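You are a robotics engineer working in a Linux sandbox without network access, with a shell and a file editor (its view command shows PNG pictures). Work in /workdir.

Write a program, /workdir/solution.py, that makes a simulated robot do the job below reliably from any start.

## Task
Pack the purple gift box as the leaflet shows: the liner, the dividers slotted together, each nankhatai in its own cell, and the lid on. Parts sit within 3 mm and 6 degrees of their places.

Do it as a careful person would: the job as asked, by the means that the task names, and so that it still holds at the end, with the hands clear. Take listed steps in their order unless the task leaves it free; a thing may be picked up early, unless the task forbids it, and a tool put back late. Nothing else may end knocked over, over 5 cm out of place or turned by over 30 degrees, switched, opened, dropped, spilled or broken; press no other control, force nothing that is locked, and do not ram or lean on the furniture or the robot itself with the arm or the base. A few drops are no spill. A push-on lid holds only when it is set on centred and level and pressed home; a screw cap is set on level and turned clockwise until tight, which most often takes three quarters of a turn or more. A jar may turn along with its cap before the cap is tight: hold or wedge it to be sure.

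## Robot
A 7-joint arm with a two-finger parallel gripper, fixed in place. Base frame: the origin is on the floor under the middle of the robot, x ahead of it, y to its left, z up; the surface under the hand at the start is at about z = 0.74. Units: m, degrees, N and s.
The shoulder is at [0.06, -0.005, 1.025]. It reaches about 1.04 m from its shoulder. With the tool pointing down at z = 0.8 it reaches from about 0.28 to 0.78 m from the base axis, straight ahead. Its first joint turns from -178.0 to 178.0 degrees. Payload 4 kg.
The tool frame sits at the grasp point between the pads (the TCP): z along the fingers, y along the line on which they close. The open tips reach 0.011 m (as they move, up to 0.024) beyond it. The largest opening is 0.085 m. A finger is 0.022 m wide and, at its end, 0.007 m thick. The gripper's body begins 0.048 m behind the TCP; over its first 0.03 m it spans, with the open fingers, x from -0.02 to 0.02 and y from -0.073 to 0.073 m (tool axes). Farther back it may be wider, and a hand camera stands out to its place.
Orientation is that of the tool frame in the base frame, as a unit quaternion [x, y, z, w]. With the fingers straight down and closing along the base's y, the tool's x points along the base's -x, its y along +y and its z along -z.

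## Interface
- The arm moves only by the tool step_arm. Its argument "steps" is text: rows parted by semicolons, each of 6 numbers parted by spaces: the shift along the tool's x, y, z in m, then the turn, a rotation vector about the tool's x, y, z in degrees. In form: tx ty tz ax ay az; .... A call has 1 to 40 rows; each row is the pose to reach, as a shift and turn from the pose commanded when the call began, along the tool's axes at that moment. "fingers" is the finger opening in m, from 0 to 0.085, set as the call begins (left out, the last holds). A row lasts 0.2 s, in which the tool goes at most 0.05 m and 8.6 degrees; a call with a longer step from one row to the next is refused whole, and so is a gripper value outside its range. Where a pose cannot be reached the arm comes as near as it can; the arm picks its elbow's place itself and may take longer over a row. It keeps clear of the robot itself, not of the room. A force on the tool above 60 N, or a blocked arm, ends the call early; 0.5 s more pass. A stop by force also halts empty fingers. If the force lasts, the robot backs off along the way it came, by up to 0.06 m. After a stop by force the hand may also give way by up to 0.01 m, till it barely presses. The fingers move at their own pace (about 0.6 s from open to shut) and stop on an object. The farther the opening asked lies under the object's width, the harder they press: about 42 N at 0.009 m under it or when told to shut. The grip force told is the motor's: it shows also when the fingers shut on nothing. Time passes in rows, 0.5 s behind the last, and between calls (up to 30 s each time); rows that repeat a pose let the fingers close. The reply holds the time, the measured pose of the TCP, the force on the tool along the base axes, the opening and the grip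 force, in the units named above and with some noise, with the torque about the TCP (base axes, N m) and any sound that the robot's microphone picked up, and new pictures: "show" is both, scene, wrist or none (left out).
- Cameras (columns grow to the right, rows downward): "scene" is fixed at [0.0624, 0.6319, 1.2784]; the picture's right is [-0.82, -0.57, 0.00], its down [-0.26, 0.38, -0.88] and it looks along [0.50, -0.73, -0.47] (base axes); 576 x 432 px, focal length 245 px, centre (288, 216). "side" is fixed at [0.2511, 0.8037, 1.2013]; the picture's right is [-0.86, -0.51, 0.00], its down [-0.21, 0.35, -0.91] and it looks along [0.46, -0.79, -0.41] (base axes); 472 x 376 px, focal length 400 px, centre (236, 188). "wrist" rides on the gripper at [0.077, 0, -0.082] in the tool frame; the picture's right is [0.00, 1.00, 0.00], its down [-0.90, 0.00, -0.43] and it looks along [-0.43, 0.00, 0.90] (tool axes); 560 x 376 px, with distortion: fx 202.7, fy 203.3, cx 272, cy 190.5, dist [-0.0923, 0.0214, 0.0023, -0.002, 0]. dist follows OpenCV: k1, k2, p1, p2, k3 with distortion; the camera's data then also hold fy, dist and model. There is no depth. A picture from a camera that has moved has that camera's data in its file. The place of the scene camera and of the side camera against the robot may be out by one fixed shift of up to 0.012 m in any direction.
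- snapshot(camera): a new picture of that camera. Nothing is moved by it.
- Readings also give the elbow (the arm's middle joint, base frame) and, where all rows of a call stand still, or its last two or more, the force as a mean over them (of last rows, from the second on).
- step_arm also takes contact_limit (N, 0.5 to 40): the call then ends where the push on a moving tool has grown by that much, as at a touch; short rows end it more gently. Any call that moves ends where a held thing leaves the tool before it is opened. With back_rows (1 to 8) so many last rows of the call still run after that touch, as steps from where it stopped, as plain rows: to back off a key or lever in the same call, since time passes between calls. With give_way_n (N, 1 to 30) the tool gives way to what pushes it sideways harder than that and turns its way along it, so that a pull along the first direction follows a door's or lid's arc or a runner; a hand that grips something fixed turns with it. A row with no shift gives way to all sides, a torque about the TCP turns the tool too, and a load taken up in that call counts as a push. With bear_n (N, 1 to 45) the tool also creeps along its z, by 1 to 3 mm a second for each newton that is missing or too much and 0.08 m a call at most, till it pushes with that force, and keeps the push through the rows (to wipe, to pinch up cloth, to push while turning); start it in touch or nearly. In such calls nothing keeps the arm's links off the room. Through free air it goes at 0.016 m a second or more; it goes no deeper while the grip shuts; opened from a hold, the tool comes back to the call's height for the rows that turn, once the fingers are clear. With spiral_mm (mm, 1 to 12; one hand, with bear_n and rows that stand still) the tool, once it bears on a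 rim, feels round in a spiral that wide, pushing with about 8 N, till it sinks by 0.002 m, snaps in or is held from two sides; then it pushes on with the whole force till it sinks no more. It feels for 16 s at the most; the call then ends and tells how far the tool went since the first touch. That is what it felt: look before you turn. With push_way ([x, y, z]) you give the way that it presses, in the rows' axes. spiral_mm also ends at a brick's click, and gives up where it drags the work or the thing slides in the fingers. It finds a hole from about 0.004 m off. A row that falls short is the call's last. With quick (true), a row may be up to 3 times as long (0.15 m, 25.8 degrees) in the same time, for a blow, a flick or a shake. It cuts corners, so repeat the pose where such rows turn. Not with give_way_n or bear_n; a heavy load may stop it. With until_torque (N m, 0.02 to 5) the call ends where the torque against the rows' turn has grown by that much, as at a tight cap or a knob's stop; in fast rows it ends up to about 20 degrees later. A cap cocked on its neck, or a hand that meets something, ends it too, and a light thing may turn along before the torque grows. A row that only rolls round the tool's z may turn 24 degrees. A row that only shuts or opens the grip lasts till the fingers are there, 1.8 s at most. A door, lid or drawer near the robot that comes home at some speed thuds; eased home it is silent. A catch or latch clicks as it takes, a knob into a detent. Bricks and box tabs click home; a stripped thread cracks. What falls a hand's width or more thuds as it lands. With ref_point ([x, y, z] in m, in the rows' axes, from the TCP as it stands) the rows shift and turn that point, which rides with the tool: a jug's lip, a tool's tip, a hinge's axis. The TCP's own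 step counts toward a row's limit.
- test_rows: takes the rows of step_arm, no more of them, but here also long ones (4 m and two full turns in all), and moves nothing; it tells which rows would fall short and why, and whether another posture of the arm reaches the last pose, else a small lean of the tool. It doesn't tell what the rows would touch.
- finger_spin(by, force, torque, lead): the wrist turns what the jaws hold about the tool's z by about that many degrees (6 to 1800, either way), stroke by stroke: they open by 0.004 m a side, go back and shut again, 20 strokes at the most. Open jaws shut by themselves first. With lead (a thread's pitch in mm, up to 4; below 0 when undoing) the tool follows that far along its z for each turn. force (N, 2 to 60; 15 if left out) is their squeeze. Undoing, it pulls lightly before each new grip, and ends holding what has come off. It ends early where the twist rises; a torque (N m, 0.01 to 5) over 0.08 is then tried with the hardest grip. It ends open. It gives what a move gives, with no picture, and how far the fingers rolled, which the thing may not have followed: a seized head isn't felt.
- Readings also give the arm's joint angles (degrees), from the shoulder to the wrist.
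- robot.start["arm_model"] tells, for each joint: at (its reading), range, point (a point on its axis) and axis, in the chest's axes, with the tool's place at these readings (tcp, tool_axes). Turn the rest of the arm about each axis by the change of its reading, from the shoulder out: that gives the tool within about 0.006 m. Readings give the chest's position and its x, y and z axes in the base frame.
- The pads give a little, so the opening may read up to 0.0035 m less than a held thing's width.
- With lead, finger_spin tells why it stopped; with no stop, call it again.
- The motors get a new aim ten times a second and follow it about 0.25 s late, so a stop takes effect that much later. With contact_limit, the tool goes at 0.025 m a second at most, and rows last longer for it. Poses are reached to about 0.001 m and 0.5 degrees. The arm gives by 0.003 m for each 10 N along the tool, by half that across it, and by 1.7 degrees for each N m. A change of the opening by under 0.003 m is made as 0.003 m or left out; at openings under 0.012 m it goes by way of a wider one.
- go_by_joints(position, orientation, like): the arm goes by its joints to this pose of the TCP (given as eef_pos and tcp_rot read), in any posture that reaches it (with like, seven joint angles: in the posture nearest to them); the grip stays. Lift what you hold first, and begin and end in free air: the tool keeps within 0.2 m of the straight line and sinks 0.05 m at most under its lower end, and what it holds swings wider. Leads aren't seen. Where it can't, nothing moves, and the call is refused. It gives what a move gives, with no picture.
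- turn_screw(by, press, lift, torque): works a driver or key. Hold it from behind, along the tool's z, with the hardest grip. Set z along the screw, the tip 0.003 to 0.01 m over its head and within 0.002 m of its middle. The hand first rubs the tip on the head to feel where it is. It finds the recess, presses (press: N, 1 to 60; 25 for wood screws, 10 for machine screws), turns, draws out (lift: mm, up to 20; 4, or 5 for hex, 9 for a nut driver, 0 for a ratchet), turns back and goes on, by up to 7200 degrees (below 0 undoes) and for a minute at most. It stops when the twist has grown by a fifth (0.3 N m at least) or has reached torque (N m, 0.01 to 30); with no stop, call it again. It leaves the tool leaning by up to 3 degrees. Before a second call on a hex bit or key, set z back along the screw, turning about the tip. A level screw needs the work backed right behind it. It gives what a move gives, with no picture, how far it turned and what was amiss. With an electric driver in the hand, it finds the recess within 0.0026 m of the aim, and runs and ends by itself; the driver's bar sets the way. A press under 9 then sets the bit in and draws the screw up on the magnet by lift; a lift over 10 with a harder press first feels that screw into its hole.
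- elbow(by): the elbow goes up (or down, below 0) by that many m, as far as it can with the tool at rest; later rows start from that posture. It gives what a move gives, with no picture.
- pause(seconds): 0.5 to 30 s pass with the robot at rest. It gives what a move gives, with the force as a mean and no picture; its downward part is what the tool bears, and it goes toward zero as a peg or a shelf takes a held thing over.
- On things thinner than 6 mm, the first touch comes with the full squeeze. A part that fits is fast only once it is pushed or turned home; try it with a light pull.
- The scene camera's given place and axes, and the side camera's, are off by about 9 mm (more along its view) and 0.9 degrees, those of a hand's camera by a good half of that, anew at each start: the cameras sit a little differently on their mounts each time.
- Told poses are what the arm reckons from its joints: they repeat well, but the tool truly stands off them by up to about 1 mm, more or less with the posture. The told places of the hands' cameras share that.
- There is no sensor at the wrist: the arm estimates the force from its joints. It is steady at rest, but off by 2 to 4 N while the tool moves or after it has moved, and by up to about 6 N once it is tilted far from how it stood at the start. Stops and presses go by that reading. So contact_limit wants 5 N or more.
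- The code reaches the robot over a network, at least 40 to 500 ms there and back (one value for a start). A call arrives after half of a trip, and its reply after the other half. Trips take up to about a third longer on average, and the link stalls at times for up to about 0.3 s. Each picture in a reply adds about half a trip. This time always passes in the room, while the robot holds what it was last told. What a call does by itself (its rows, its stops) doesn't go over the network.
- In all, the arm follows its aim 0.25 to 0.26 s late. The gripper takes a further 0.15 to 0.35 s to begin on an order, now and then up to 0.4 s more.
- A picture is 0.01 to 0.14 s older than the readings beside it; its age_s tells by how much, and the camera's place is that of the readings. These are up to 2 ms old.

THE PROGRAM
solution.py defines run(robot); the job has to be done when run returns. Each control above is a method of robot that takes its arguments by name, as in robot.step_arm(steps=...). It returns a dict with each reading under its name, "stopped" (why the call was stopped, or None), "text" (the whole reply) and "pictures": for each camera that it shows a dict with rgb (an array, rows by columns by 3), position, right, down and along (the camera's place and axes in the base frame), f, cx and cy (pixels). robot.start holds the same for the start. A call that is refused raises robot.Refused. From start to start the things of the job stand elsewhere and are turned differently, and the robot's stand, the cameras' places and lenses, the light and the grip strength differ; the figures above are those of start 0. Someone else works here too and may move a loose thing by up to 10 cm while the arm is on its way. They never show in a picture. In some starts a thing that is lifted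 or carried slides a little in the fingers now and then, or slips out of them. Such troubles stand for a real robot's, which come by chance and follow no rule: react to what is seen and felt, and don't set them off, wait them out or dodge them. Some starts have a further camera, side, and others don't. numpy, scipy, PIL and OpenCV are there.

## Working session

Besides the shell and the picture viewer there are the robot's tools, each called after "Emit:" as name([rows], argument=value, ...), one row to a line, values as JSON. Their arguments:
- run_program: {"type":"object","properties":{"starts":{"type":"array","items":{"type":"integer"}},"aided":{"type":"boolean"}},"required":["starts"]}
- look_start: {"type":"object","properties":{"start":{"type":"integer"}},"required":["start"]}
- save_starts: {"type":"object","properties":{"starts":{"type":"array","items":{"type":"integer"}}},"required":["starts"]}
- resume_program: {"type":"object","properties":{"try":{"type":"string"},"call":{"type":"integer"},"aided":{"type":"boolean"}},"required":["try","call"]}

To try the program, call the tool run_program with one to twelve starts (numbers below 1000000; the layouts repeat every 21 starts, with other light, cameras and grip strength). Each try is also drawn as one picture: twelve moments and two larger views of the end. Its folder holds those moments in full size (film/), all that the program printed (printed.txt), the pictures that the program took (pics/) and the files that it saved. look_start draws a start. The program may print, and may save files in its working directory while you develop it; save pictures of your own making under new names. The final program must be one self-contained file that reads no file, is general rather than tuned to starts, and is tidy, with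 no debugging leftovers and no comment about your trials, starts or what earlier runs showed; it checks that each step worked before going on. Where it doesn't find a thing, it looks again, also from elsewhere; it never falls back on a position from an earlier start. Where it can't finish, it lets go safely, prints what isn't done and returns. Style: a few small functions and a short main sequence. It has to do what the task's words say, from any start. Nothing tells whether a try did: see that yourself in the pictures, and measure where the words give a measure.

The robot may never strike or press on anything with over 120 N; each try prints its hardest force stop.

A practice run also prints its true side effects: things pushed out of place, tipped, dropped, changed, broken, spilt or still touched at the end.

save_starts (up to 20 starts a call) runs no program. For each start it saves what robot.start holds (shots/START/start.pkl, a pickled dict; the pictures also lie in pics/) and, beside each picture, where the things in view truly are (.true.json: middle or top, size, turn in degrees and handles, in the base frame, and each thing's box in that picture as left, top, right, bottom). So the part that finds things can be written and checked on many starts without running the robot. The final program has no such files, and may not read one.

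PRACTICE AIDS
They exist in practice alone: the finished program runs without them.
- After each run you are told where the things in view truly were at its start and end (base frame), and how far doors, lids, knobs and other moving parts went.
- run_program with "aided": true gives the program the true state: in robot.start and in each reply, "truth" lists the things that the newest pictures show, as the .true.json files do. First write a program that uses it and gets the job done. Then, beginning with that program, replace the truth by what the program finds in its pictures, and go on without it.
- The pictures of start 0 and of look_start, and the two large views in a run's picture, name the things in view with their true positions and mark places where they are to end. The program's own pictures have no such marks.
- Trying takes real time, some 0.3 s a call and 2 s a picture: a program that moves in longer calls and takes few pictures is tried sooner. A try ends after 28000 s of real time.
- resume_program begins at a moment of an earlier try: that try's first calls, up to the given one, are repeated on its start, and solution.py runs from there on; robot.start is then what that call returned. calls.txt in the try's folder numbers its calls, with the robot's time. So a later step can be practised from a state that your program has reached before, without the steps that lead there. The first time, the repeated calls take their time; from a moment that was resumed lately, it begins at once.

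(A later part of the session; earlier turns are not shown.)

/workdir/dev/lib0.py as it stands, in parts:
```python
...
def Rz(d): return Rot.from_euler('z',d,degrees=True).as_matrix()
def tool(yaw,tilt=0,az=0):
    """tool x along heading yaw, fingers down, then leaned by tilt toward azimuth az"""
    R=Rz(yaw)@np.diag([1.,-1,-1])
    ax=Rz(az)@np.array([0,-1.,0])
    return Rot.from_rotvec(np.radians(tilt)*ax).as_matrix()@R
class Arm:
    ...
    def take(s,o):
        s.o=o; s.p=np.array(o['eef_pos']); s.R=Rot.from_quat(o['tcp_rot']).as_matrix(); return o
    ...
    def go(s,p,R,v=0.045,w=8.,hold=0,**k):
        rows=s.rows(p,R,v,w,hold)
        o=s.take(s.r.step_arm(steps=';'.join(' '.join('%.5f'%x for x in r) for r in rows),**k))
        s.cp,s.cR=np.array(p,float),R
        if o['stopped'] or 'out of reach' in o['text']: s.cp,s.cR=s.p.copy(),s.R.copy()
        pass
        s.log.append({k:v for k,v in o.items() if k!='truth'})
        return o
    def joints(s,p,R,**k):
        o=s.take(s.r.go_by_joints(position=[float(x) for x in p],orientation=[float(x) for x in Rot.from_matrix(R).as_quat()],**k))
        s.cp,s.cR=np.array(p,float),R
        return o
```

View /workdir/v/a.png

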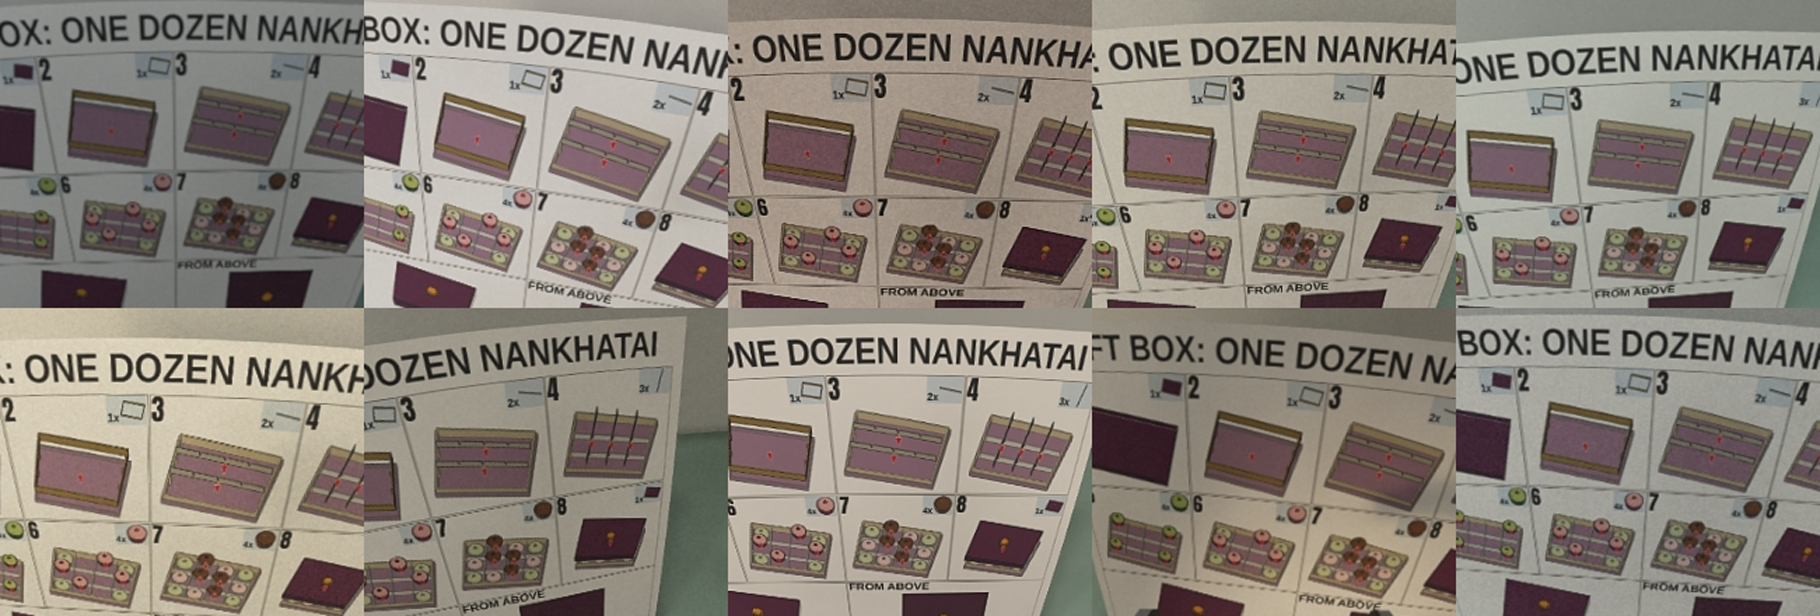

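View /workdir/v/b.png

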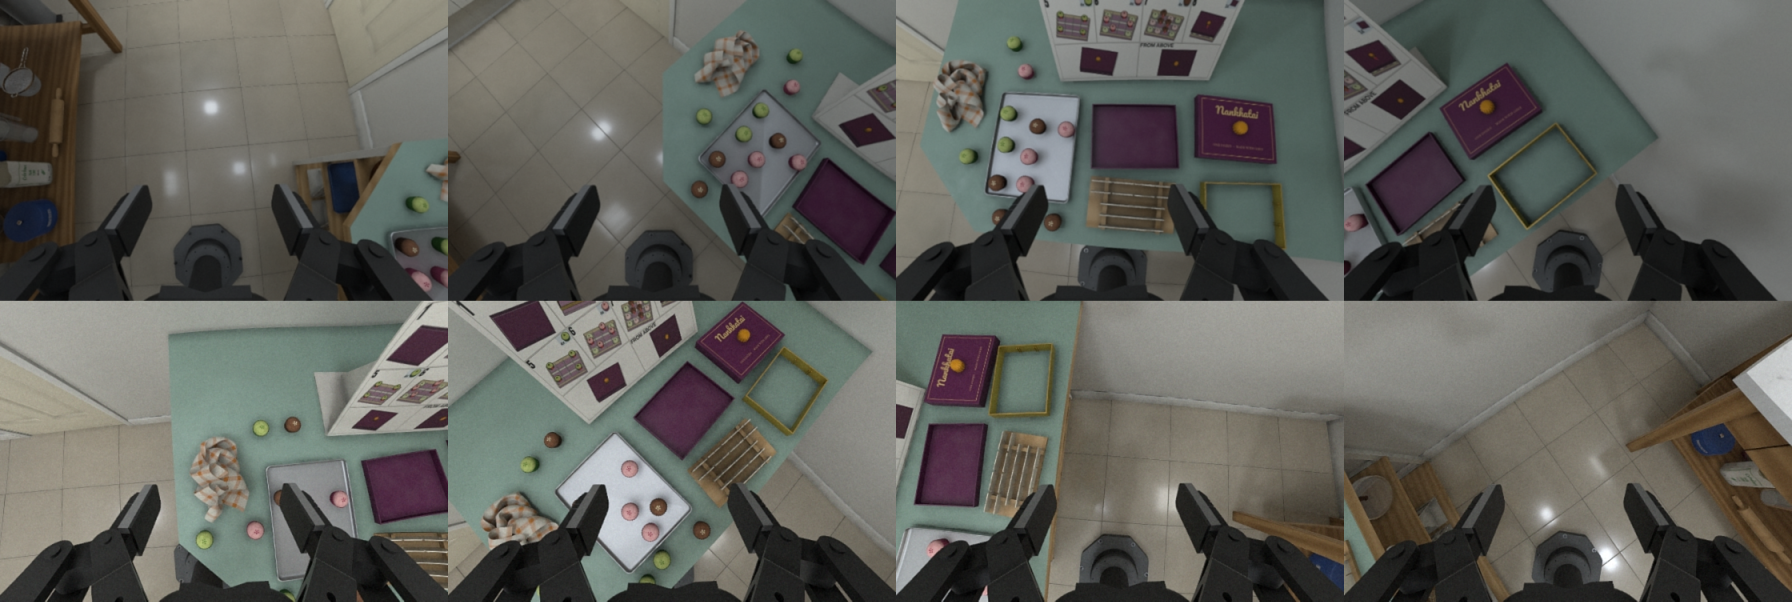

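```bash
cd /workdir; cat dev/lib0.py > solution.py; cat >> solution.py <<'E'
def run(robot):
    a=Arm(robot); log=[]
    p=np.array([0.68,0.0,0.85]); R=tool(-90)
    a.joints(p+[0,0,0.1],R,like=[0,45,0,70,0,60,-90]); a.go(p,R)
    def multi(ps,**k):
        rows=[np.r_[a.cR.T@(q-a.cp),Rot.from_matrix(a.cR.T@Q).as_rotvec(degrees=True)] for q,Q in ps]
        a.take(robot.step_arm(steps=';'.join(' '.join('%.6f'%x for x in r) for r in rows),**k)); a.cp,a.cR=ps[-1]
    def rec(name,k): log.append((name,k,(a.p-p)*1e3,Rot.from_matrix(a.R@R.T).as_rotvec(degrees=True),a.o['joint angles']))
    for k in list(range(20))+list(range(20,-1,-2)):
        multi([(p,Rz(0.1*k)@R)]*2); rec('sweep',k)
    for k in range(10):
        q=p+np.array([1,1,0])*k*1.5e-4; Q=Rz(0.1*k)@R
        multi([(q+[0.004,0.004,0.004],Rz(3)@Q)]*2+[(q,Q)]*2); rec('reapp',k)
    for k in range(10):
        q=p+np.array([1,1,0])*k*1.5e-4; Q=Rz(0.1*k)@R
        multi([(q+[0.004*s,0.004*s,0.004*s],Rz(3*s)@Q) for s in (1,1,.6,.3,.15,.07,.03,0,0)]); rec('slow',k)
    for k in range(10):
        q=p+np.array([1,1,0])*k*1.5e-4; Q=Rz(0.1*k)@R
        multi([(q+[0.002*s,0.002*s,0.002*s],Rz(1.5*s)@Q) for s in (1,1,-.7,-.7,.5,.5,-.35,-.35,.2,.2,-.1,-.1,0,0)]); rec('ring',k)
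    for k in range(6):
        q=p+np.array([1,1,0])*0; Q=R
        multi([(q+[0.004,0.004,0.004],Rz(3)@Q)]*2+[(q,Q)]*2); rec('same',k)
    for k in range(6):
        a.take(robot.pause(seconds=2)); rec('wait',k)
    pickle.dump(log,open('data.pkl','wb'))
E
```

```text
(no output)
```

Emit:
run_program(starts=[0])

```text
start 0: the program ran to its end; ended at 139 s after 75 calls; force stops 0; side effects: none; picture: runs/005_start0/film.png
truly, at the start (base frame, m): gift box middle [0.728, -0.001, 0.748], turned -85.0 degrees; gold liner middle [0.55, -0.29, 0.752], turned -87.0 degrees; long divider middle [0.608, -0.007, 0.755], turned -90.0 degrees; long divider middle [0.582, -0.007, 0.755], turned -90.0 degrees; short divider middle [0.556, -0.007, 0.755], turned -90.0 degrees; short divider middle [0.53, -0.006, 0.755], turned -90.0 degrees; short divider middle [0.504, -0.006, 0.755], turned -90.0 degrees; pistachio nankhatai middle [0.98, 0.367, 0.754], turned 56.0 degrees; pistachio nankhatai middle [0.677, 0.327, 0.758], turned 120.0 degrees; pistachio nankhatai middle [0.761, 0.335, 0.758], turned -176.0 degrees; pistachio nankhatai middle [0.639, 0.432, 0.754], turned -171.0 degrees; rose nankhatai middle [0.584, 0.26, 0.758], turned -90.0 degrees; rose nankhatai middle [0.652, 0.26, 0.758], turned -90.0 degrees; rose nankhatai middle [0.728, 0.173, 0.758], turned -35.0 degrees; rose nankhatai middle [0.889, 0.313, 0.754], turned -59.0 degrees; cocoa nankhatai middle [0.58, 0.334, 0.758], turned 20.0 degrees
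truly, at the end (base frame, m): gift box middle [0.728, -0.001, 0.748], turned -85.0 degrees; gold liner middle [0.55, -0.29, 0.752], turned -87.0 degrees; long divider middle [0.608, -0.007, 0.755], turned -90.0 degrees; long divider middle [0.582, -0.007, 0.755], turned -90.0 degrees; short divider middle [0.556, -0.007, 0.755], turned -90.0 degrees; short divider middle [0.53, -0.006, 0.755], turned -90.0 degrees; short divider middle [0.504, -0.006, 0.755], turned -90.0 degrees; pistachio nankhatai middle [0.98, 0.367, 0.754], turned 56.0 degrees; pistachio nankhatai middle [0.677, 0.327, 0.758], turned 120.0 degrees; pistachio nankhatai middle [0.761, 0.335, 0.758], turned -176.0 degrees; pistachio nankhatai middle [0.639, 0.432, 0.754], turned -171.0 degrees; rose nankhatai middle [0.584, 0.26, 0.758], turned -90.0 degrees; rose nankhatai middle [0.652, 0.26, 0.758], turned -90.0 degrees; rose nankhatai middle [0.728, 0.173, 0.758], turned -35.0 degrees; rose nankhatai middle [0.889, 0.313, 0.754], turned -59.0 degrees; cocoa nankhatai middle [0.58, 0.334, 0.758], turned 20.0 degrees
```

```bash
cd /workdir; python3 - <<'E'
import pickle,glob,numpy as np
np.set_printoptions(precision=2,suppress=True,linewidth=220)
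log=pickle.load(open(sorted(glob.glob('runs/*/data.pkl'))[-1],'rb'))
for name in ('sweep','reapp','slow','ring','same','wait'):
    L=[l for l in log if l[0]==name]; k=np.array([l[1] for l in L])*(name not in('same','wait'))
    if name=='sweep': print(k*0.1); print(np.array([l[3][2] for l in L])); print(np.array([l[4][6] for l in L])); continue
    print(name,'ex',np.array([l[2][0] for l in L])-k*0.15,'ey',np.array([l[2][1] for l in L])-k*0.15,'\n   ez',np.array([l[2][2] for l in L]),'eyaw',np.array([l[3][2] for l in L])-k*0.1)
E
```

```text
[0.  0.1 0.2 0.3 0.4 0.5 0.6 0.7 0.8 0.9 1.  1.1 1.2 1.3 1.4 1.5 1.6 1.7 1.8 1.9 2.  1.8 1.6 1.4 1.2 1.  0.8 0.6 0.4 0.2 0. ]
[0.16 0.16 0.16 0.16 0.65 0.65 0.65 0.65 0.65 1.13 1.13 1.13 1.13 1.13 1.62 1.62 1.62 1.62 1.62 2.11 2.11 2.11 1.62 1.62 1.13 1.13 1.13 0.65 0.65 0.16 0.16]
[-89.1 -89.1 -89.1 -89.1 -88.6 -88.6 -88.6 -88.6 -88.6 -88.1 -88.1 -88.1 -88.1 -88.1 -87.7 -87.7 -87.7 -87.7 -87.7 -87.3 -87.2 -87.2 -87.7 -87.7 -88.1 -88.1 -88.1 -88.6 -88.6 -89.  -89. ]
reapp ex [-0.1  -0.25  0.1  -0.15 -0.3  -0.05 -0.3   0.15  0.3   0.15] ey [-0.1  -0.25  0.1  -0.55 -0.5  -0.75 -0.9  -0.15 -0.5  -0.65] 
   ez [ 0.7 -0.1  0.4  0.3  0.  -0.1  0.1 -0.4  0.6 -0.1] eyaw [-0.   -0.1   0.29 -0.14 -0.24 -0.18 -0.28 -0.21 -0.15 -0.01]
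slow ex [ 0.2   0.25  0.3   0.45  0.3   0.35  0.2  -0.15  0.4   0.35] ey [-0.7  -0.25 -0.1  -0.15 -0.5  -0.25 -0.4  -0.75 -0.6  -0.65] 
   ez [-0.3  0.1 -0.3  0.   0.4 -0.2  0.2 -0.1 -0.4  0.3] eyaw [-0.08  0.3  -0.12  0.19 -0.08 -0.01 -0.11 -0.05 -0.15  0.07]
ring ex [ 0.4   0.65 -0.1  -0.05  0.2   0.45  0.8   0.75  0.8   0.35] ey [-0.9  -0.75 -1.3  -1.25 -1.2  -1.15 -1.   -1.55 -1.6  -1.55] 
   ez [ 0.2  0.5 -0.2 -0.2  0.3 -0.1  0.  -0.2 -0.3 -0.4] eyaw [-0.08  0.06 -0.2  -0.14 -0.24  0.15  0.05 -0.05 -0.15 -0.25]
same ex [0.2 0.8 0.6 0.7 0.9 0.3] ey [-1.2 -1.  -1.5 -1.  -0.9 -1.1] 
   ez [-0.1  0.3  0.3  0.3  0.7  0.3] eyaw [0.16 0.16 0.32 0.16 0.16 0.16]
wait ex [0.3 0.3 0.3 0.3 0.3 0.3] ey [-1.1 -1.1 -1.1 -1.1 -1.1 -1.1] 
   ez [0.2 0.2 0.2 0.2 0.2 0.2] eyaw [0.16 0.16 0.16 0.16 0.16 0.16]
```

```bash
cd /workdir; python3 - <<'E'
import pickle,glob,numpy as np
np.set_printoptions(precision=2,suppress=True,linewidth=220)
log=pickle.load(open(sorted(glob.glob('runs/*/data.pkl'))[-1],'rb'))
J=np.array([l[4] for l in log])
for j in range(7): print(j+1,np.unique(J[31:,j],return_counts=True))
print(np.array([np.r_[l[4],l[3]] for l in log if l[0] in('slow','same')]))
E
```

```text
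1 (array([0.2, 0.3, 0.4, 0.5, 0.6, 0.7, 0.8, 0.9, 1. ]), array([ 2,  3,  7,  5, 11,  4,  3,  3,  4]))
2 (array([51.8, 51.9, 52. , 52.1, 52.2, 52.3, 52.4]), array([ 1,  1, 19,  8,  5,  6,  2]))
3 (array([0.9, 1. , 1.1, 1.3, 1.4, 1.5, 1.6, 1.7, 1.8, 1.9, 2. , 2.1, 2.2, 2.3, 2.5, 2.6]), array([1, 3, 3, 3, 2, 3, 1, 4, 8, 2, 2, 2, 3, 2, 1, 2]))
4 (array([60.5, 60.6, 60.7, 60.8, 60.9, 61. , 61.1, 61.2, 61.3, 61.4, 61.7]), array([ 2,  2,  3,  3,  3,  5,  4,  6, 10,  3,  1]))
5 (array([-2.2, -2.1, -2. , -1.9, -1.8, -1.7, -1.6, -1.5, -1.4, -1.3, -1.2, -1. , -0.9, -0.8]), array([ 2,  2,  2,  1,  2,  3,  2,  5, 10,  3,  4,  2,  2,  2]))
6 (array([66.3, 66.6, 66.7, 66.8, 66.9, 67. , 67.1, 67.2, 67.3, 67.4]), array([ 1,  1,  4, 10,  5,  8,  4,  4,  3,  2]))
7 (array([-89.1, -89. , -88.9, -88.8, -88.7, -88.6, -88.5, -88.4, -88.2, -88.1, -88. ]), array([1, 3, 2, 8, 9, 7, 5, 1, 2, 2, 2]))
[[  1.    52.     2.5   61.2   -2.    66.9  -88.8   -0.24   0.08  -0.08]
 [  0.9   51.8    2.3   61.7   -2.1   66.3  -88.2    0.08  -0.24   0.4 ]
 [  1.    52.     2.6   61.2   -2.2   66.8  -88.5    0.     0.     0.08]
 [  1.    52.1    2.6   61.    -2.2   67.1  -88.1   -0.     0.16   0.49]
 [  0.3   52.2    1.    60.9   -0.8   67.1  -89.1   -0.     0.16   0.32]
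 [  0.4   52.3    1.    60.7   -0.9   67.2  -88.9   -0.     0.16   0.49]
 [  0.4   52.3    1.1   60.6   -1.    67.4  -88.8   -0.     0.32   0.49]
 [  0.2   52.     1.1   61.3   -1.2   66.6  -88.5    0.24  -0.08   0.65]
 [  0.4   52.3    1.3   60.8   -1.2   67.1  -88.5    0.08   0.08   0.65]
 [  0.5   52.3    1.3   60.6   -1.2   67.3  -88.2    0.08   0.08   0.97]
 [  0.3   52.     1.3   61.2   -1.2   66.9  -88.9   -0.     0.16   0.16]
 [  0.4   52.1    1.4   61.1   -1.3   66.9  -88.8   -0.     0.16   0.16]
 [  0.4   52.     1.5   61.2   -1.3   66.9  -88.7    0.     0.     0.32]
 [  0.5   52.     1.6   61.2   -1.4   66.9  -88.8    0.     0.     0.16]
 [  0.6   52.     1.7   61.1   -1.4   67.   -88.8    0.     0.     0.16]
 [  0.6   52.     1.8   61.3   -1.5   66.8  -88.7   -0.16  -0.     0.16]]
```

```bash
cd /workdir; cat > dev/col.py <<'E'
import pickle,cv2,numpy as np,glob
np.set_printoptions(precision=2,suppress=True,linewidth=220)
def proj(p,X):
    d=(np.array(X)-p['position'])@np.c_[p['right'],p['down'],p['along']]; x,y=d[...,0]/d[...,2],d[...,1]/d[...,2]; k1,k2,p1,p2,_=p['dist']; r=x*x+y*y; s=1+k1*r+k2*r*r
    return np.stack([p['cx']+p['f']*(x*s),p['cy']+p['fy']*(y*s)],-1)
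def feat(im):
    L=np.log(im.astype(np.float32)+6); return np.dstack([L[...,0]-L[...,1],L[...,2]-L[...,1],L[...,1]])
rows=[]
for s in range(21,31):
    pics,tr,log=pickle.load(open(f'runs/004_start{s}/data.pkl','rb'))
    out=[];tt=[]
    for n,p,*_ in pics[:10]:
        F=feat(cv2.GaussianBlur(p['rgb'],(0,0),1.0)); f=F[:240].reshape(-1,3); m=(f[:,0]<-0.07)&(f[:,1]>-0.35)&(f[:,1]<0.1)&(f[:,2]>3.8)
        tt.append(np.median(f[m],0) if m.sum()>3000 else [np.nan]*3)
    print(s,'table',np.nanmedian(tt,0),'spread',np.nanmax(tt,0)-np.nanmin(tt,0))
    p=pics[2 if s!=30 else 1][1]; t=np.array(tt[2 if s!=30 else 1])
    im=np.clip((p['rgb']+6.)*np.exp(np.log([116,146,131.])-(t[2]+np.array([t[0],0,t[1]])))-6,0,255).astype('u1')
    rows.append(im[:270,30:530,::-1])
cv2.imwrite('v/a.png',np.vstack([np.hstack(rows[i:i+3]) for i in (0,3,6)]))
E
python3 dev/col.py
```

```text
21 table [-0.18 -0.05  4.64] spread [0.01 0.01 0.34]
22 table [-0.13 -0.07  4.85] spread [0.01 0.02 0.45]
23 table [-0.08 -0.13  4.72] spread [0.   0.01 0.25]
24 table [-0.12 -0.11  4.76] spread [0.01 0.02 0.19]
25 table [-0.17 -0.09  4.85] spread [0.01 0.01 0.19]
26 table [-0.11 -0.16  4.93] spread [0.01 0.02 0.27]
27 table [-0.12 -0.13  4.68] spread [0.01 0.02 0.29]
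28 table [-0.1  -0.11  4.93] spread [0.01 0.01 0.21]
29 table [-0.1  -0.14  4.63] spread [0.02 0.02 0.33]
30 table [-0.16 -0.08  4.84] spread [0.01 0.01 0.3 ]
```

View /workdir/v/a.png

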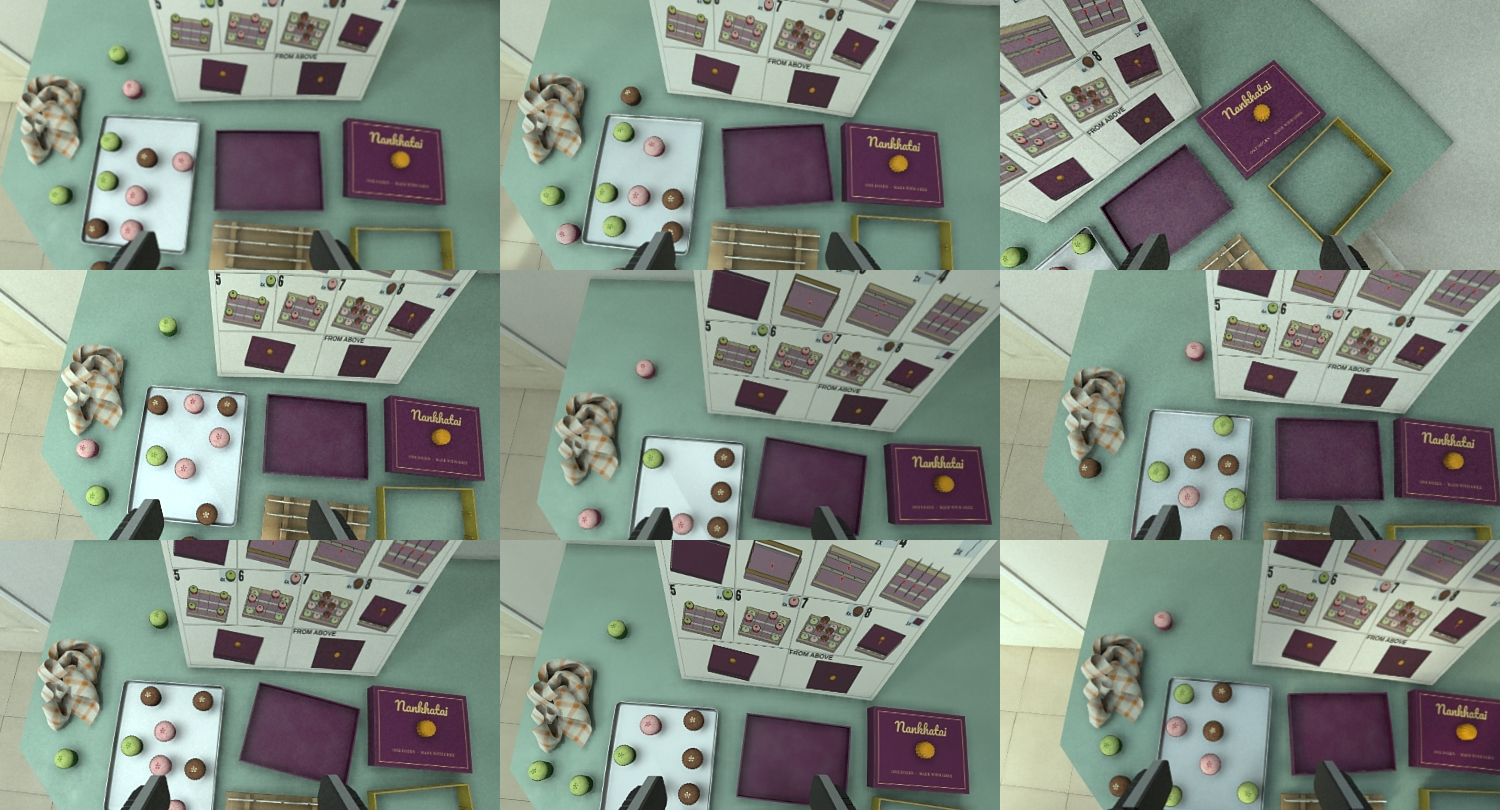

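```bash
cd /workdir; cat >> dev/col.py <<'E'
import matplotlib; matplotlib.use('Agg')
E
python3 -c "import matplotlib" ; python3 - <<'E'
import pickle,cv2,numpy as np
np.set_printoptions(precision=2,suppress=True,linewidth=220)
def feat(im):
    L=np.log(im.astype(np.float32)+6); return np.dstack([L[...,0]-L[...,1],L[...,2]-L[...,1],L[...,1]])
def proj(p,X):
    d=(np.array(X)-p['position'])@np.c_[p['right'],p['down'],p['along']]; x,y=d[...,0]/d[...,2],d[...,1]/d[...,2]; k1,k2,p1,p2,_=p['dist']; r=x*x+y*y; s=1+k1*r+k2*r*r
    return np.stack([p['cx']+p['f']*(x*s),p['cy']+p['fy']*(y*s)],-1)
# chroma histogram picture per start: u right, v down, coloured by the pixel colour
tiles=[]
for s in (21,22,23,26,27,28):
    pics,tr,log=pickle.load(open(f'runs/004_start{s}/data.pkl','rb'))
    f=feat(pics[7][1]['rgb'])[:240].reshape(-1,3); t=np.median(f[(f[:,0]<-0.06)&(f[:,1]>-0.35)&(f[:,1]<0.1)&(f[:,2]>3.8)],0)
    H=np.zeros((450,450,3)); N=np.zeros((450,450))
    for i in (4,5,6,7,8,9):
        im=cv2.GaussianBlur(pics[i][1]['rgb'],(0,0),1.0); F=feat(im)
        flat=np.abs(F-cv2.blur(F,(5,5))).max(2)<0.04
        u=((F[...,0]-t[0]+0.6)*200)[flat].astype(int).clip(0,449); v=((F[...,1]-t[1]+1.6)*200)[flat].astype(int).clip(0,449)
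        np.add.at(H,(v//3*3,u//3*3),im[flat]); np.add.at(N,(v//3*3,u//3*3),1)
    H=H/np.maximum(N,1)[...,None]*(N>3)[...,None]; H=cv2.dilate(H.astype('u1'),np.ones((3,3)))
    H[H.sum(2)==0]=255; H=np.ascontiguousarray(H[...,::-1])
    for k in np.arange(-1.6,1.7,0.2):
        cv2.line(H,(int((k+.6)*200),0),(int((k+.6)*200),8),(0,0,0)); cv2.line(H,(0,int((k+1.6)*200)),(8,int((k+1.6)*200)),(0,0,0))
        cv2.putText(H,'%.1f'%k,(int((k+.6)*200)-10,20),0,0.3,(0,0,0)); cv2.putText(H,'%.1f'%k,(10,int((k+1.6)*200)+3),0,0.3,(0,0,0))
    tiles.append(H)
cv2.imwrite('v/a.png',np.vstack([np.hstack(tiles[:3]),np.hstack(tiles[3:])]))
E
```

```text
Traceback (most recent call last):
  File "<string>", line 1, in <module>
    import matplotlib
ModuleNotFoundError: No module named 'matplotlib'
```

View /workdir/v/a.png

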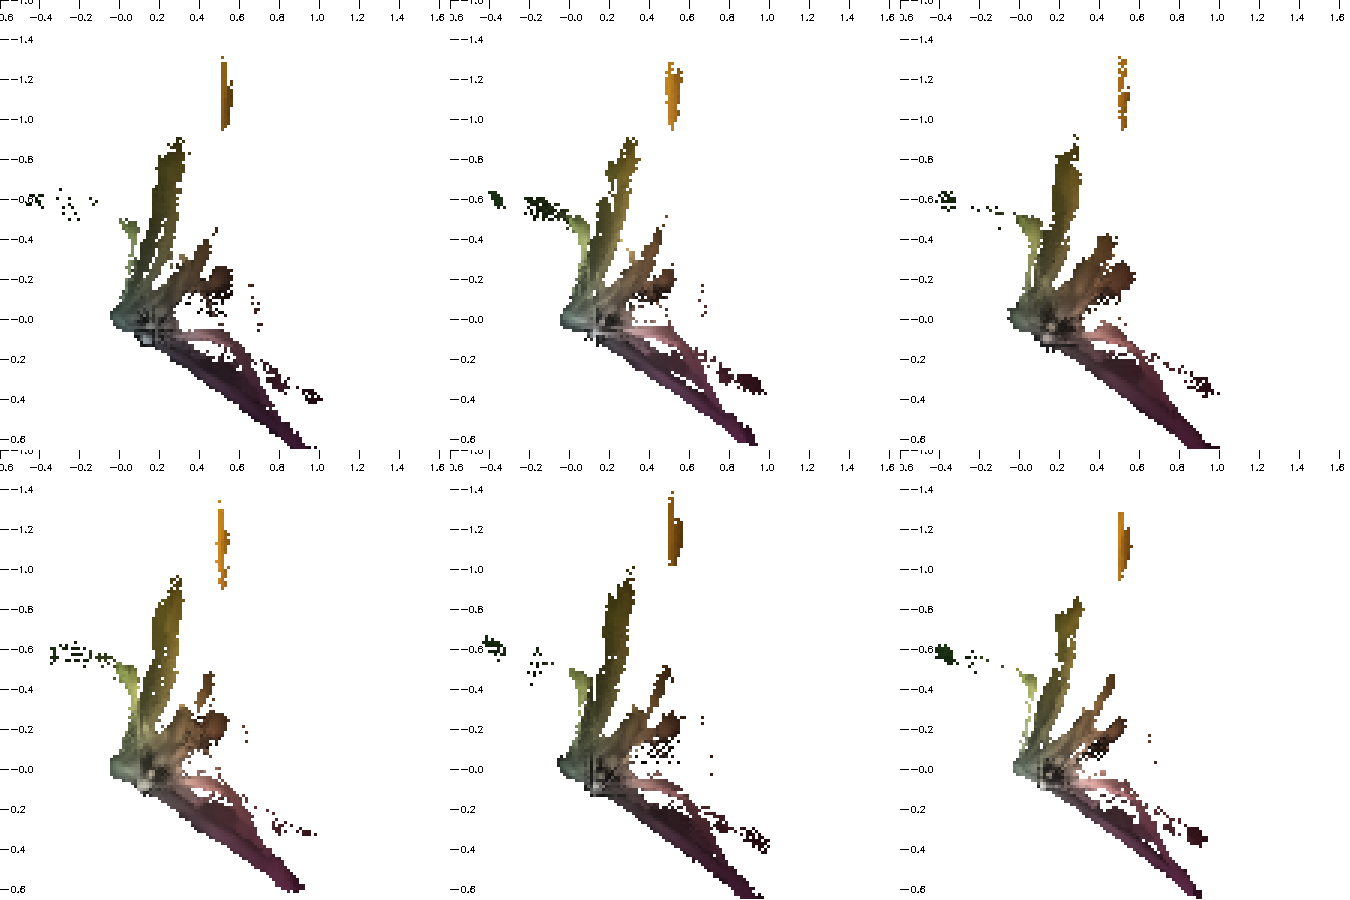

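```bash
cd /workdir; mkdir -p src; cat > src/a_geom.py <<'E'
"""Packs the gift box: liner, long and short dividers, twelve nankhatai, lid."""
import cv2
import numpy as np
from scipy.ndimage import gaussian_filter1d, map_coordinates
from scipy.optimize import least_squares
from scipy.spatial.transform import Rotation

# ---------------------------------------------------------------- the parts (m)
TABLE = 0.74
BOX = (0.220, 0.168, 0.016)
LINER = (0.2126, 0.1606, 0.024)
LID = (0.220, 0.168, 0.020)
RACK = (0.19, 0.13)
TRAY = (0.30, 0.23)
WALL = 0.003
UP = np.array([0.0, 0.0, 1.0])


class Trouble(Exception):
    """A step that did not work."""


# ---------------------------------------------------------------- poses as 4 x 4 matrices
def pose(p=(0, 0, 0), turn=(0, 0, 0)):
    """A shift and a turn (rotation vector, degrees)."""
    T = np.eye(4)
    T[:3, :3] = Rotation.from_rotvec(turn, degrees=True).as_matrix()
    T[:3, 3] = p
    return T


def level(p, yaw):
    return pose(p, (0, 0, yaw))


def hand(p, heading, lean=0.0):
    """The tool with its camera side toward heading, the fingers leaning that way from straight down."""
    return level(p, heading) @ pose(turn=(0, -lean, 0)) @ pose(turn=(180, 0, 0))


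def inv(T):
    return np.linalg.inv(T)


def at(T, points):
    return np.asarray(points, float) @ T[:3, :3].T + T[:3, 3]


def raised(T, dz):
    return pose((0, 0, dz)) @ T


def turn_of(T):
    return Rotation.from_matrix(T[:3, :3]).as_rotvec(degrees=True)


def yaw_of(T):
    return np.degrees(np.arctan2(T[1, 0], T[0, 0]))


def tilt_of(T):
    return np.degrees(np.arccos(min(T[2, 2], 1.0)))


def wrap(angle, period=360.0):
    return (angle + period / 2) % period - period / 2


def norm(v):
    return np.linalg.norm(v, axis=-1)


def tip_of(gap):
    """How far the finger tips reach beyond the TCP at this opening."""
    return np.sqrt(0.0575 ** 2 - (gap / 2 - 0.0057) ** 2) - 0.033


def hand_blocks(gap):
    """The fingers, their links and the palm as (low, high) corners in the tool frame."""
    y, z = gap / 2, tip_of(gap)
    blocks = [((-0.02, -0.04, -0.085), (0.02, 0.04, -0.048))]
    for x, y0, y1, z0, z1 in ((0.011, y, y + 0.008, z - 0.018, z), (0.011, y, y + 0.013, z - 0.036, z - 0.018),
                              (0.0195, y - 0.002, y + 0.03, z - 0.06, z - 0.036),
                              (0.0195, min(y, 0.012), 0.073, -0.085, z - 0.052)):
        blocks += [((-x, y0, z0), (x, y1, z1)), ((-x, -y1, z0), (x, -y0, z1))]
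    return blocks


def wall_blocks(size):
    a, b, h = size[0] / 2, size[1] / 2, size[2]
    return [((-a, -b, 0), (a, WALL - b, h)), ((-a, b - WALL, 0), (a, b, h)),
            ((-a, -b, 0), (WALL - a, b, h)), ((a - WALL, -b, 0), (a, b, h))]


def shadowed(eye, points, T, blocks, margin):
    """Which points the blocks (in frame T) hide from the eye."""
    origin = at(inv(T), eye)
    way = at(inv(T), points) - origin + 1e-12
    hit = np.zeros(way.shape[:-1], bool)
    for low, high in blocks:
        a, b = (np.array(low) - margin - origin) / way, (np.array(high) + margin - origin) / way
        near, far = np.minimum(a, b).max(-1), np.maximum(a, b).min(-1)
        hit |= (near < far) & (near < 1) & (far > 0)
    return hit
E
cat > src/b_view.py <<'E'


# ---------------------------------------------------------------- pictures
class Eye:
    """The hand camera's mount and white balance, both refined while the job runs."""

    def __init__(self, start):
        picture = start['pictures']['wrist']
        self.told = inv(tool_of(start)) @ camera_of(picture)
        self.mount = self.told
        self.white = np.ones(3, np.float32)


def tool_of(reply):
    return pose(reply['eef_pos'], Rotation.from_quat(reply['tcp_rot']).as_rotvec(degrees=True))


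def camera_of(picture):
    axes = np.c_[picture['right'], picture['down'], picture['along']]
    return pose(picture['position'], Rotation.from_matrix(axes).as_rotvec(degrees=True))


def chroma(rgb):
    """Log ratios red/green and blue/green, and the log of green."""
    logs = np.log(rgb + 6)
    return logs[..., 0] - logs[..., 1], logs[..., 2] - logs[..., 1], logs[..., 1]


class View:
    """A picture of the hand camera, with the tool's pose."""

    def __init__(self, reply, eye):
        self.picture, self.eye = reply['pictures']['wrist'], eye
        self.raw = self.picture['rgb'].astype(np.float32)
        self.gap = reply['finger_gap']
        self.reading = tool_of(reply)

    @property
    def tool(self):
        T = camera_of(self.picture) @ inv(self.eye.told)  # the camera's axes are told more finely
        T[:3, 3] = self.reading[:3, 3]
        return T

    @property
    def camera(self):
        return self.tool @ self.eye.mount

    @property
    def rgb(self):
        return (self.raw + 6) * self.eye.white - 6

    def pixels(self, local):
        """Pixels of points given in the camera's frame; far outside for those behind it."""
        p = self.picture
        depth = np.maximum(local[..., 2], 1e-3)
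        x, y = local[..., 0] / depth, local[..., 1] / depth
        k1, k2, p1, p2, k3 = p.get('dist', np.zeros(5))
        r = x * x + y * y
        s = 1 + r * (k1 + r * (k2 + r * k3))
        return np.stack([p['cx'] + p['f'] * (x * s + 2 * p1 * x * y + p2 * (r + 2 * x * x)),
                         p['cy'] + p.get('fy', p['f']) * (y * s + p1 * (r + 2 * y * y) + 2 * p2 * x * y)], -1)

    def project(self, points):
        return self.pixels(at(inv(self.camera), points))

    def framed(self, points, border=4):
        uv = self.project(points)
        return np.all((uv > border) & (uv < np.array(self.raw.shape[1::-1]) - 1 - border), -1)

    def sees(self, points, screens=(), border=4):
        """Which points are in the picture and hidden neither by the hand nor by screens (pose, blocks, margin)."""
        seen = self.framed(points, border)
        for T, blocks, margin in [(self.tool, hand_blocks(self.gap), 0.002), *screens]:
            seen[seen] = ~shadowed(self.camera[:3, 3], points[seen], T, blocks, margin)
        return seen

    def sample(self, image, points):
        uv = np.clip(self.project(points), -9, 9999).astype(np.float32)
        return cv2.remap(image, uv[..., 0], uv[..., 1], cv2.INTER_LINEAR)

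    def colours(self):
        """Masks of the colours that the things have."""
        a, b, light = chroma(np.maximum(cv2.GaussianBlur(self.rgb, (0, 0), 0.8), 0))
        table = (np.hypot(a + 0.15, b + 0.07) < 0.1) & (a < -0.07) & (light > 3.5)
        light = light - (np.median(light[table]) if table.sum() > 2000 else 4.8)
        return dict(
            table=table,
            purple=(a > 0.15) & (b > 0.3 * a) & (light < -0.25),
            gold=(b < -0.35) & (a > -0.02) & (a < -0.3 * b),
            knob=(b < -0.8) & (a > 0.25),
            wood=(a > 0.1) & (b < -1.05 * a) & (b > -3 * a) & (b > -0.7),
            pistachio=(b < -0.3) & (a < -0.02),
            rose=(a > 0.2) & (b > -0.25 * a) & ((b < 0.3 * a) & (light > -0.7) | (a > 0.55) & (b < 0.45 * a)),
            cocoa=(a > 0.14) & (b < -0.3 * a) & (b > -1.05 * a) & (light < -0.1))


def balance(eye, views):
    """Sets the white balance by the green table top."""
    a, b, light = chroma(np.concatenate([cv2.blur(v.raw, (5, 5))[::3, ::3] for v in views]))
    green = (a < -0.02) & (a > -0.4) & (a + b < -0.12) & (b > -0.35) & (light > 3.8)
    if green.sum() < 500:
        raise Trouble('the table is not in view')
    eye.white = np.exp([-0.15 - np.median(a[green]), 0, -0.07 - np.median(b[green])]).astype(np.float32)


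class Plan:
    """Colour masks of several views, laid over a level plane and seen from above."""

    def __init__(self, views, centre, half, height, step):
        self.step = step
        ticks = np.arange(-half, half, step)
        x, y = np.meshgrid(centre[0] + ticks, centre[1] + ticks)
        self.points = np.dstack([x, y, np.full_like(x, height)])
        self.masks, total = {}, 1e-6
        for view in views:
            weight = view.sees(self.points) / norm(self.points - view.camera[:3, 3]) ** 6
            total = total + weight
            for name, mask in view.colours().items():
                self.masks[name] = self.masks.get(name, 0) + weight * view.sample(mask.astype(np.float32), self.points)
        self.masks = {name: (mask / total).astype(np.float32) for name, mask in self.masks.items()}
        self.seen = (total > 1e-5).astype(np.float32)

    def rectangle(self, terms, size):
        """The level pose and score of the best match. A term is (image, from, to, weight): the image's mean
        over the band between these two distances outside the rectangle's outline."""
        n = int(np.hypot(*size[:2]) / 2 / self.step) + 8
        x, y = np.meshgrid(*[np.arange(-n, n + 1) * self.step] * 2)
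        best = (None, -np.inf)
        for yaw in range(0, 180, 3):
            c, s = np.cos(np.radians(yaw)), np.sin(np.radians(yaw))
            out = np.maximum(abs(c * x + s * y) - size[0] / 2, abs(c * y - s * x) - size[1] / 2)
            score = 0
            for image, lo, hi, weight in terms:
                band = ((out > lo) & (out <= hi)).astype(np.float32)
                score = score + weight * cv2.filter2D(image, -1, band / band.sum(), borderType=cv2.BORDER_CONSTANT)
            i = np.unravel_index(score.argmax(), score.shape)
            if score[i] > best[1]:
                best = (level((*self.points[i][:2], TABLE), yaw), score[i])
        return best

    def find(self, name):
        m = self.masks
        size, least, terms = {
            'box': (BOX, 0.7, [(m['purple'], -1, 0, 1), (m['purple'], 0.004, 0.016, -0.5), (m['knob'], -1, -0.06, -3)]),
            'lid': (LID, 0.9, [(m['purple'], -0.05, 0, 1), (m['purple'], 0.004, 0.016, -0.5), (m['knob'], -1, -0.06, 2)]),
            'liner': (LINER, 0.2, [(m['gold'], -0.007, 0.004, 1), (m['gold'], -1, -0.025, -1)]),
            'rack': (RACK, 0.4, [(m['wood'], -1, 0, 1), (m['wood'], 0.004, 0.016, -1), (m['table'], 0.004, 0.016, 0.2)]),
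            'tray': (TRAY, 0.9, [(self.seen - m['table'] - m['purple'] - m['wood'], -1, 0, 1), (m['table'], 0.004, 0.02, 0.7)]),
        }[name]
        T, score = self.rectangle(terms, size)
        self.score = score
        return T if score > least else None
E
cat > dev/load.py <<'E'
import sys,glob,pickle,numpy as np,cv2
np.set_printoptions(precision=3,suppress=True,linewidth=200)
for f in sorted(glob.glob('/workdir/src/*.py')): exec(compile(open(f).read(),f,'exec'))
def load(s,run='004'):
    pics,tr,log=pickle.load(open(f'/workdir/runs/{run}_start{s}/data.pkl','rb'))
    rep=[dict(pictures=dict(wrist=p),eef_pos=pos,tcp_rot=q,finger_gap=g) for n,p,pos,q,g,j in pics]
    eye=Eye(rep[0]); views=[View(r,eye) for r in rep]
    eye.told=eye.mount=pose([0.077,0,-0.0817],Rotation.from_euler('zxy',[90,0,-25.5],degrees=True).as_rotvec(degrees=True))
    balance(eye,views[:4]); return eye,views,tr
COL=dict(table=(60,90,60),purple=(150,0,150),gold=(0,220,220),knob=(0,140,255),wood=(120,170,210),pistachio=(0,255,0),rose=(200,170,255),cocoa=(20,50,140))
def paint(m):
    return np.clip(sum(m[k][...,None]*np.array(c) for k,c in COL.items()),0,255).astype('u1')
E
cat > dev/t1.py <<'E'
exec(open('/workdir/dev/load.py').read())
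import time
ims=[]
for s in range(21,31):
    eye,views,tr=load(s); t0=time.time()
    P=Plan(views[:4],(0.6,0.1),0.72,0.752,0.004); im=paint(P.masks); out=[]
    for n,sz in (('box',BOX),('lid',LID),('liner',LINER),('rack',RACK),('tray',TRAY)):
        T=P.find(n)
        if T is None: out.append(f'{n} NONE {P.score:.2f}'); continue
        out.append(f'{n} {T[0,3]:.3f} {T[1,3]:.3f} {wrap(yaw_of(T),180):.0f} s{P.score:.2f}')
        c=at(T,[[a*sz[0]/2,b*sz[1]/2,0] for a,b in((1,1),(1,-1),(-1,-1),(-1,1))])
        cv2.polylines(im,[((c[:,:2]-P.points[0,0,:2])/P.step).round().astype(np.int32)],True,(255,255,255))
    print(s,' | '.join(out),'%.1fs'%(time.time()-t0)); ims.append(im.transpose(1,0,2)[::-1,::-1][30:330])
cv2.imwrite('v/a.png',np.vstack([np.hstack(ims[:5]),np.hstack(ims[5:])]))
E
python3 dev/t1.py
```

```text
21 box 0.732 0.004 -84 s0.99 | lid 0.780 -0.268 -90 s1.17 | liner 0.556 -0.288 -87 s0.53 | rack 0.560 0.008 -87 s0.79 | tray 0.688 0.268 0 s1.50 4.1s
22 box 0.744 -0.012 -81 s0.98 | lid 0.772 -0.264 -90 s1.17 | liner 0.576 -0.284 -90 s0.43 | rack 0.556 0.008 -87 s0.75 | tray 0.684 0.256 3 s1.46 4.3s
23 box 0.636 0.208 -48 s0.83 | lid 0.848 0.028 -45 s1.18 | liner 0.724 -0.124 -42 s0.54 | rack 0.504 0.064 -45 s0.64 | tray 0.764 0.436 -48 s1.21 4.1s
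24 box 0.748 -0.100 -87 s0.97 | lid 0.780 -0.372 -90 s1.20 | liner 0.588 -0.352 -87 s0.53 | rack 0.560 -0.056 -90 s0.49 | tray 0.692 0.168 0 s1.49 4.0s
25 box 0.644 -0.092 84 s0.82 | lid 0.672 -0.372 -87 s1.19 | liner 0.452 -0.396 -87 s0.39 | rack NONE 0.31 | tray 0.596 0.164 0 s1.25 3.9s
26 box 0.700 -0.124 -87 s0.97 | lid 0.720 -0.380 -90 s1.18 | liner 0.500 -0.364 -87 s0.56 | rack NONE 0.35 | tray 0.640 0.156 0 s1.45 3.9s
27 box 0.688 -0.068 81 s0.93 | lid 0.720 -0.324 -90 s1.20 | liner 0.516 -0.328 -81 s0.63 | rack 0.512 -0.016 -90 s0.58 | tray 0.640 0.208 0 s1.43 3.9s
28 box 0.632 -0.060 87 s0.83 | lid 0.680 -0.328 -90 s1.19 | liner 0.488 -0.332 87 s0.45 | rack NONE 0.32 | tray 0.596 0.216 3 s1.32 3.9s
29 box 0.696 -0.156 -84 s0.96 | lid 0.724 -0.436 -90 s1.25 | liner 0.516 -0.456 -87 s0.53 | rack 0.512 -0.224 75 s0.52 | tray 0.648 0.108 0 s1.45 4.0s
30 box 0.624 0.492 3 s0.98 | lid 0.896 0.524 0 s1.07 | liner 0.872 0.328 6 s0.81 | rack 0.620 0.304 -6 s0.63 | tray 0.344 0.444 -90 s1.23 4.0s
```

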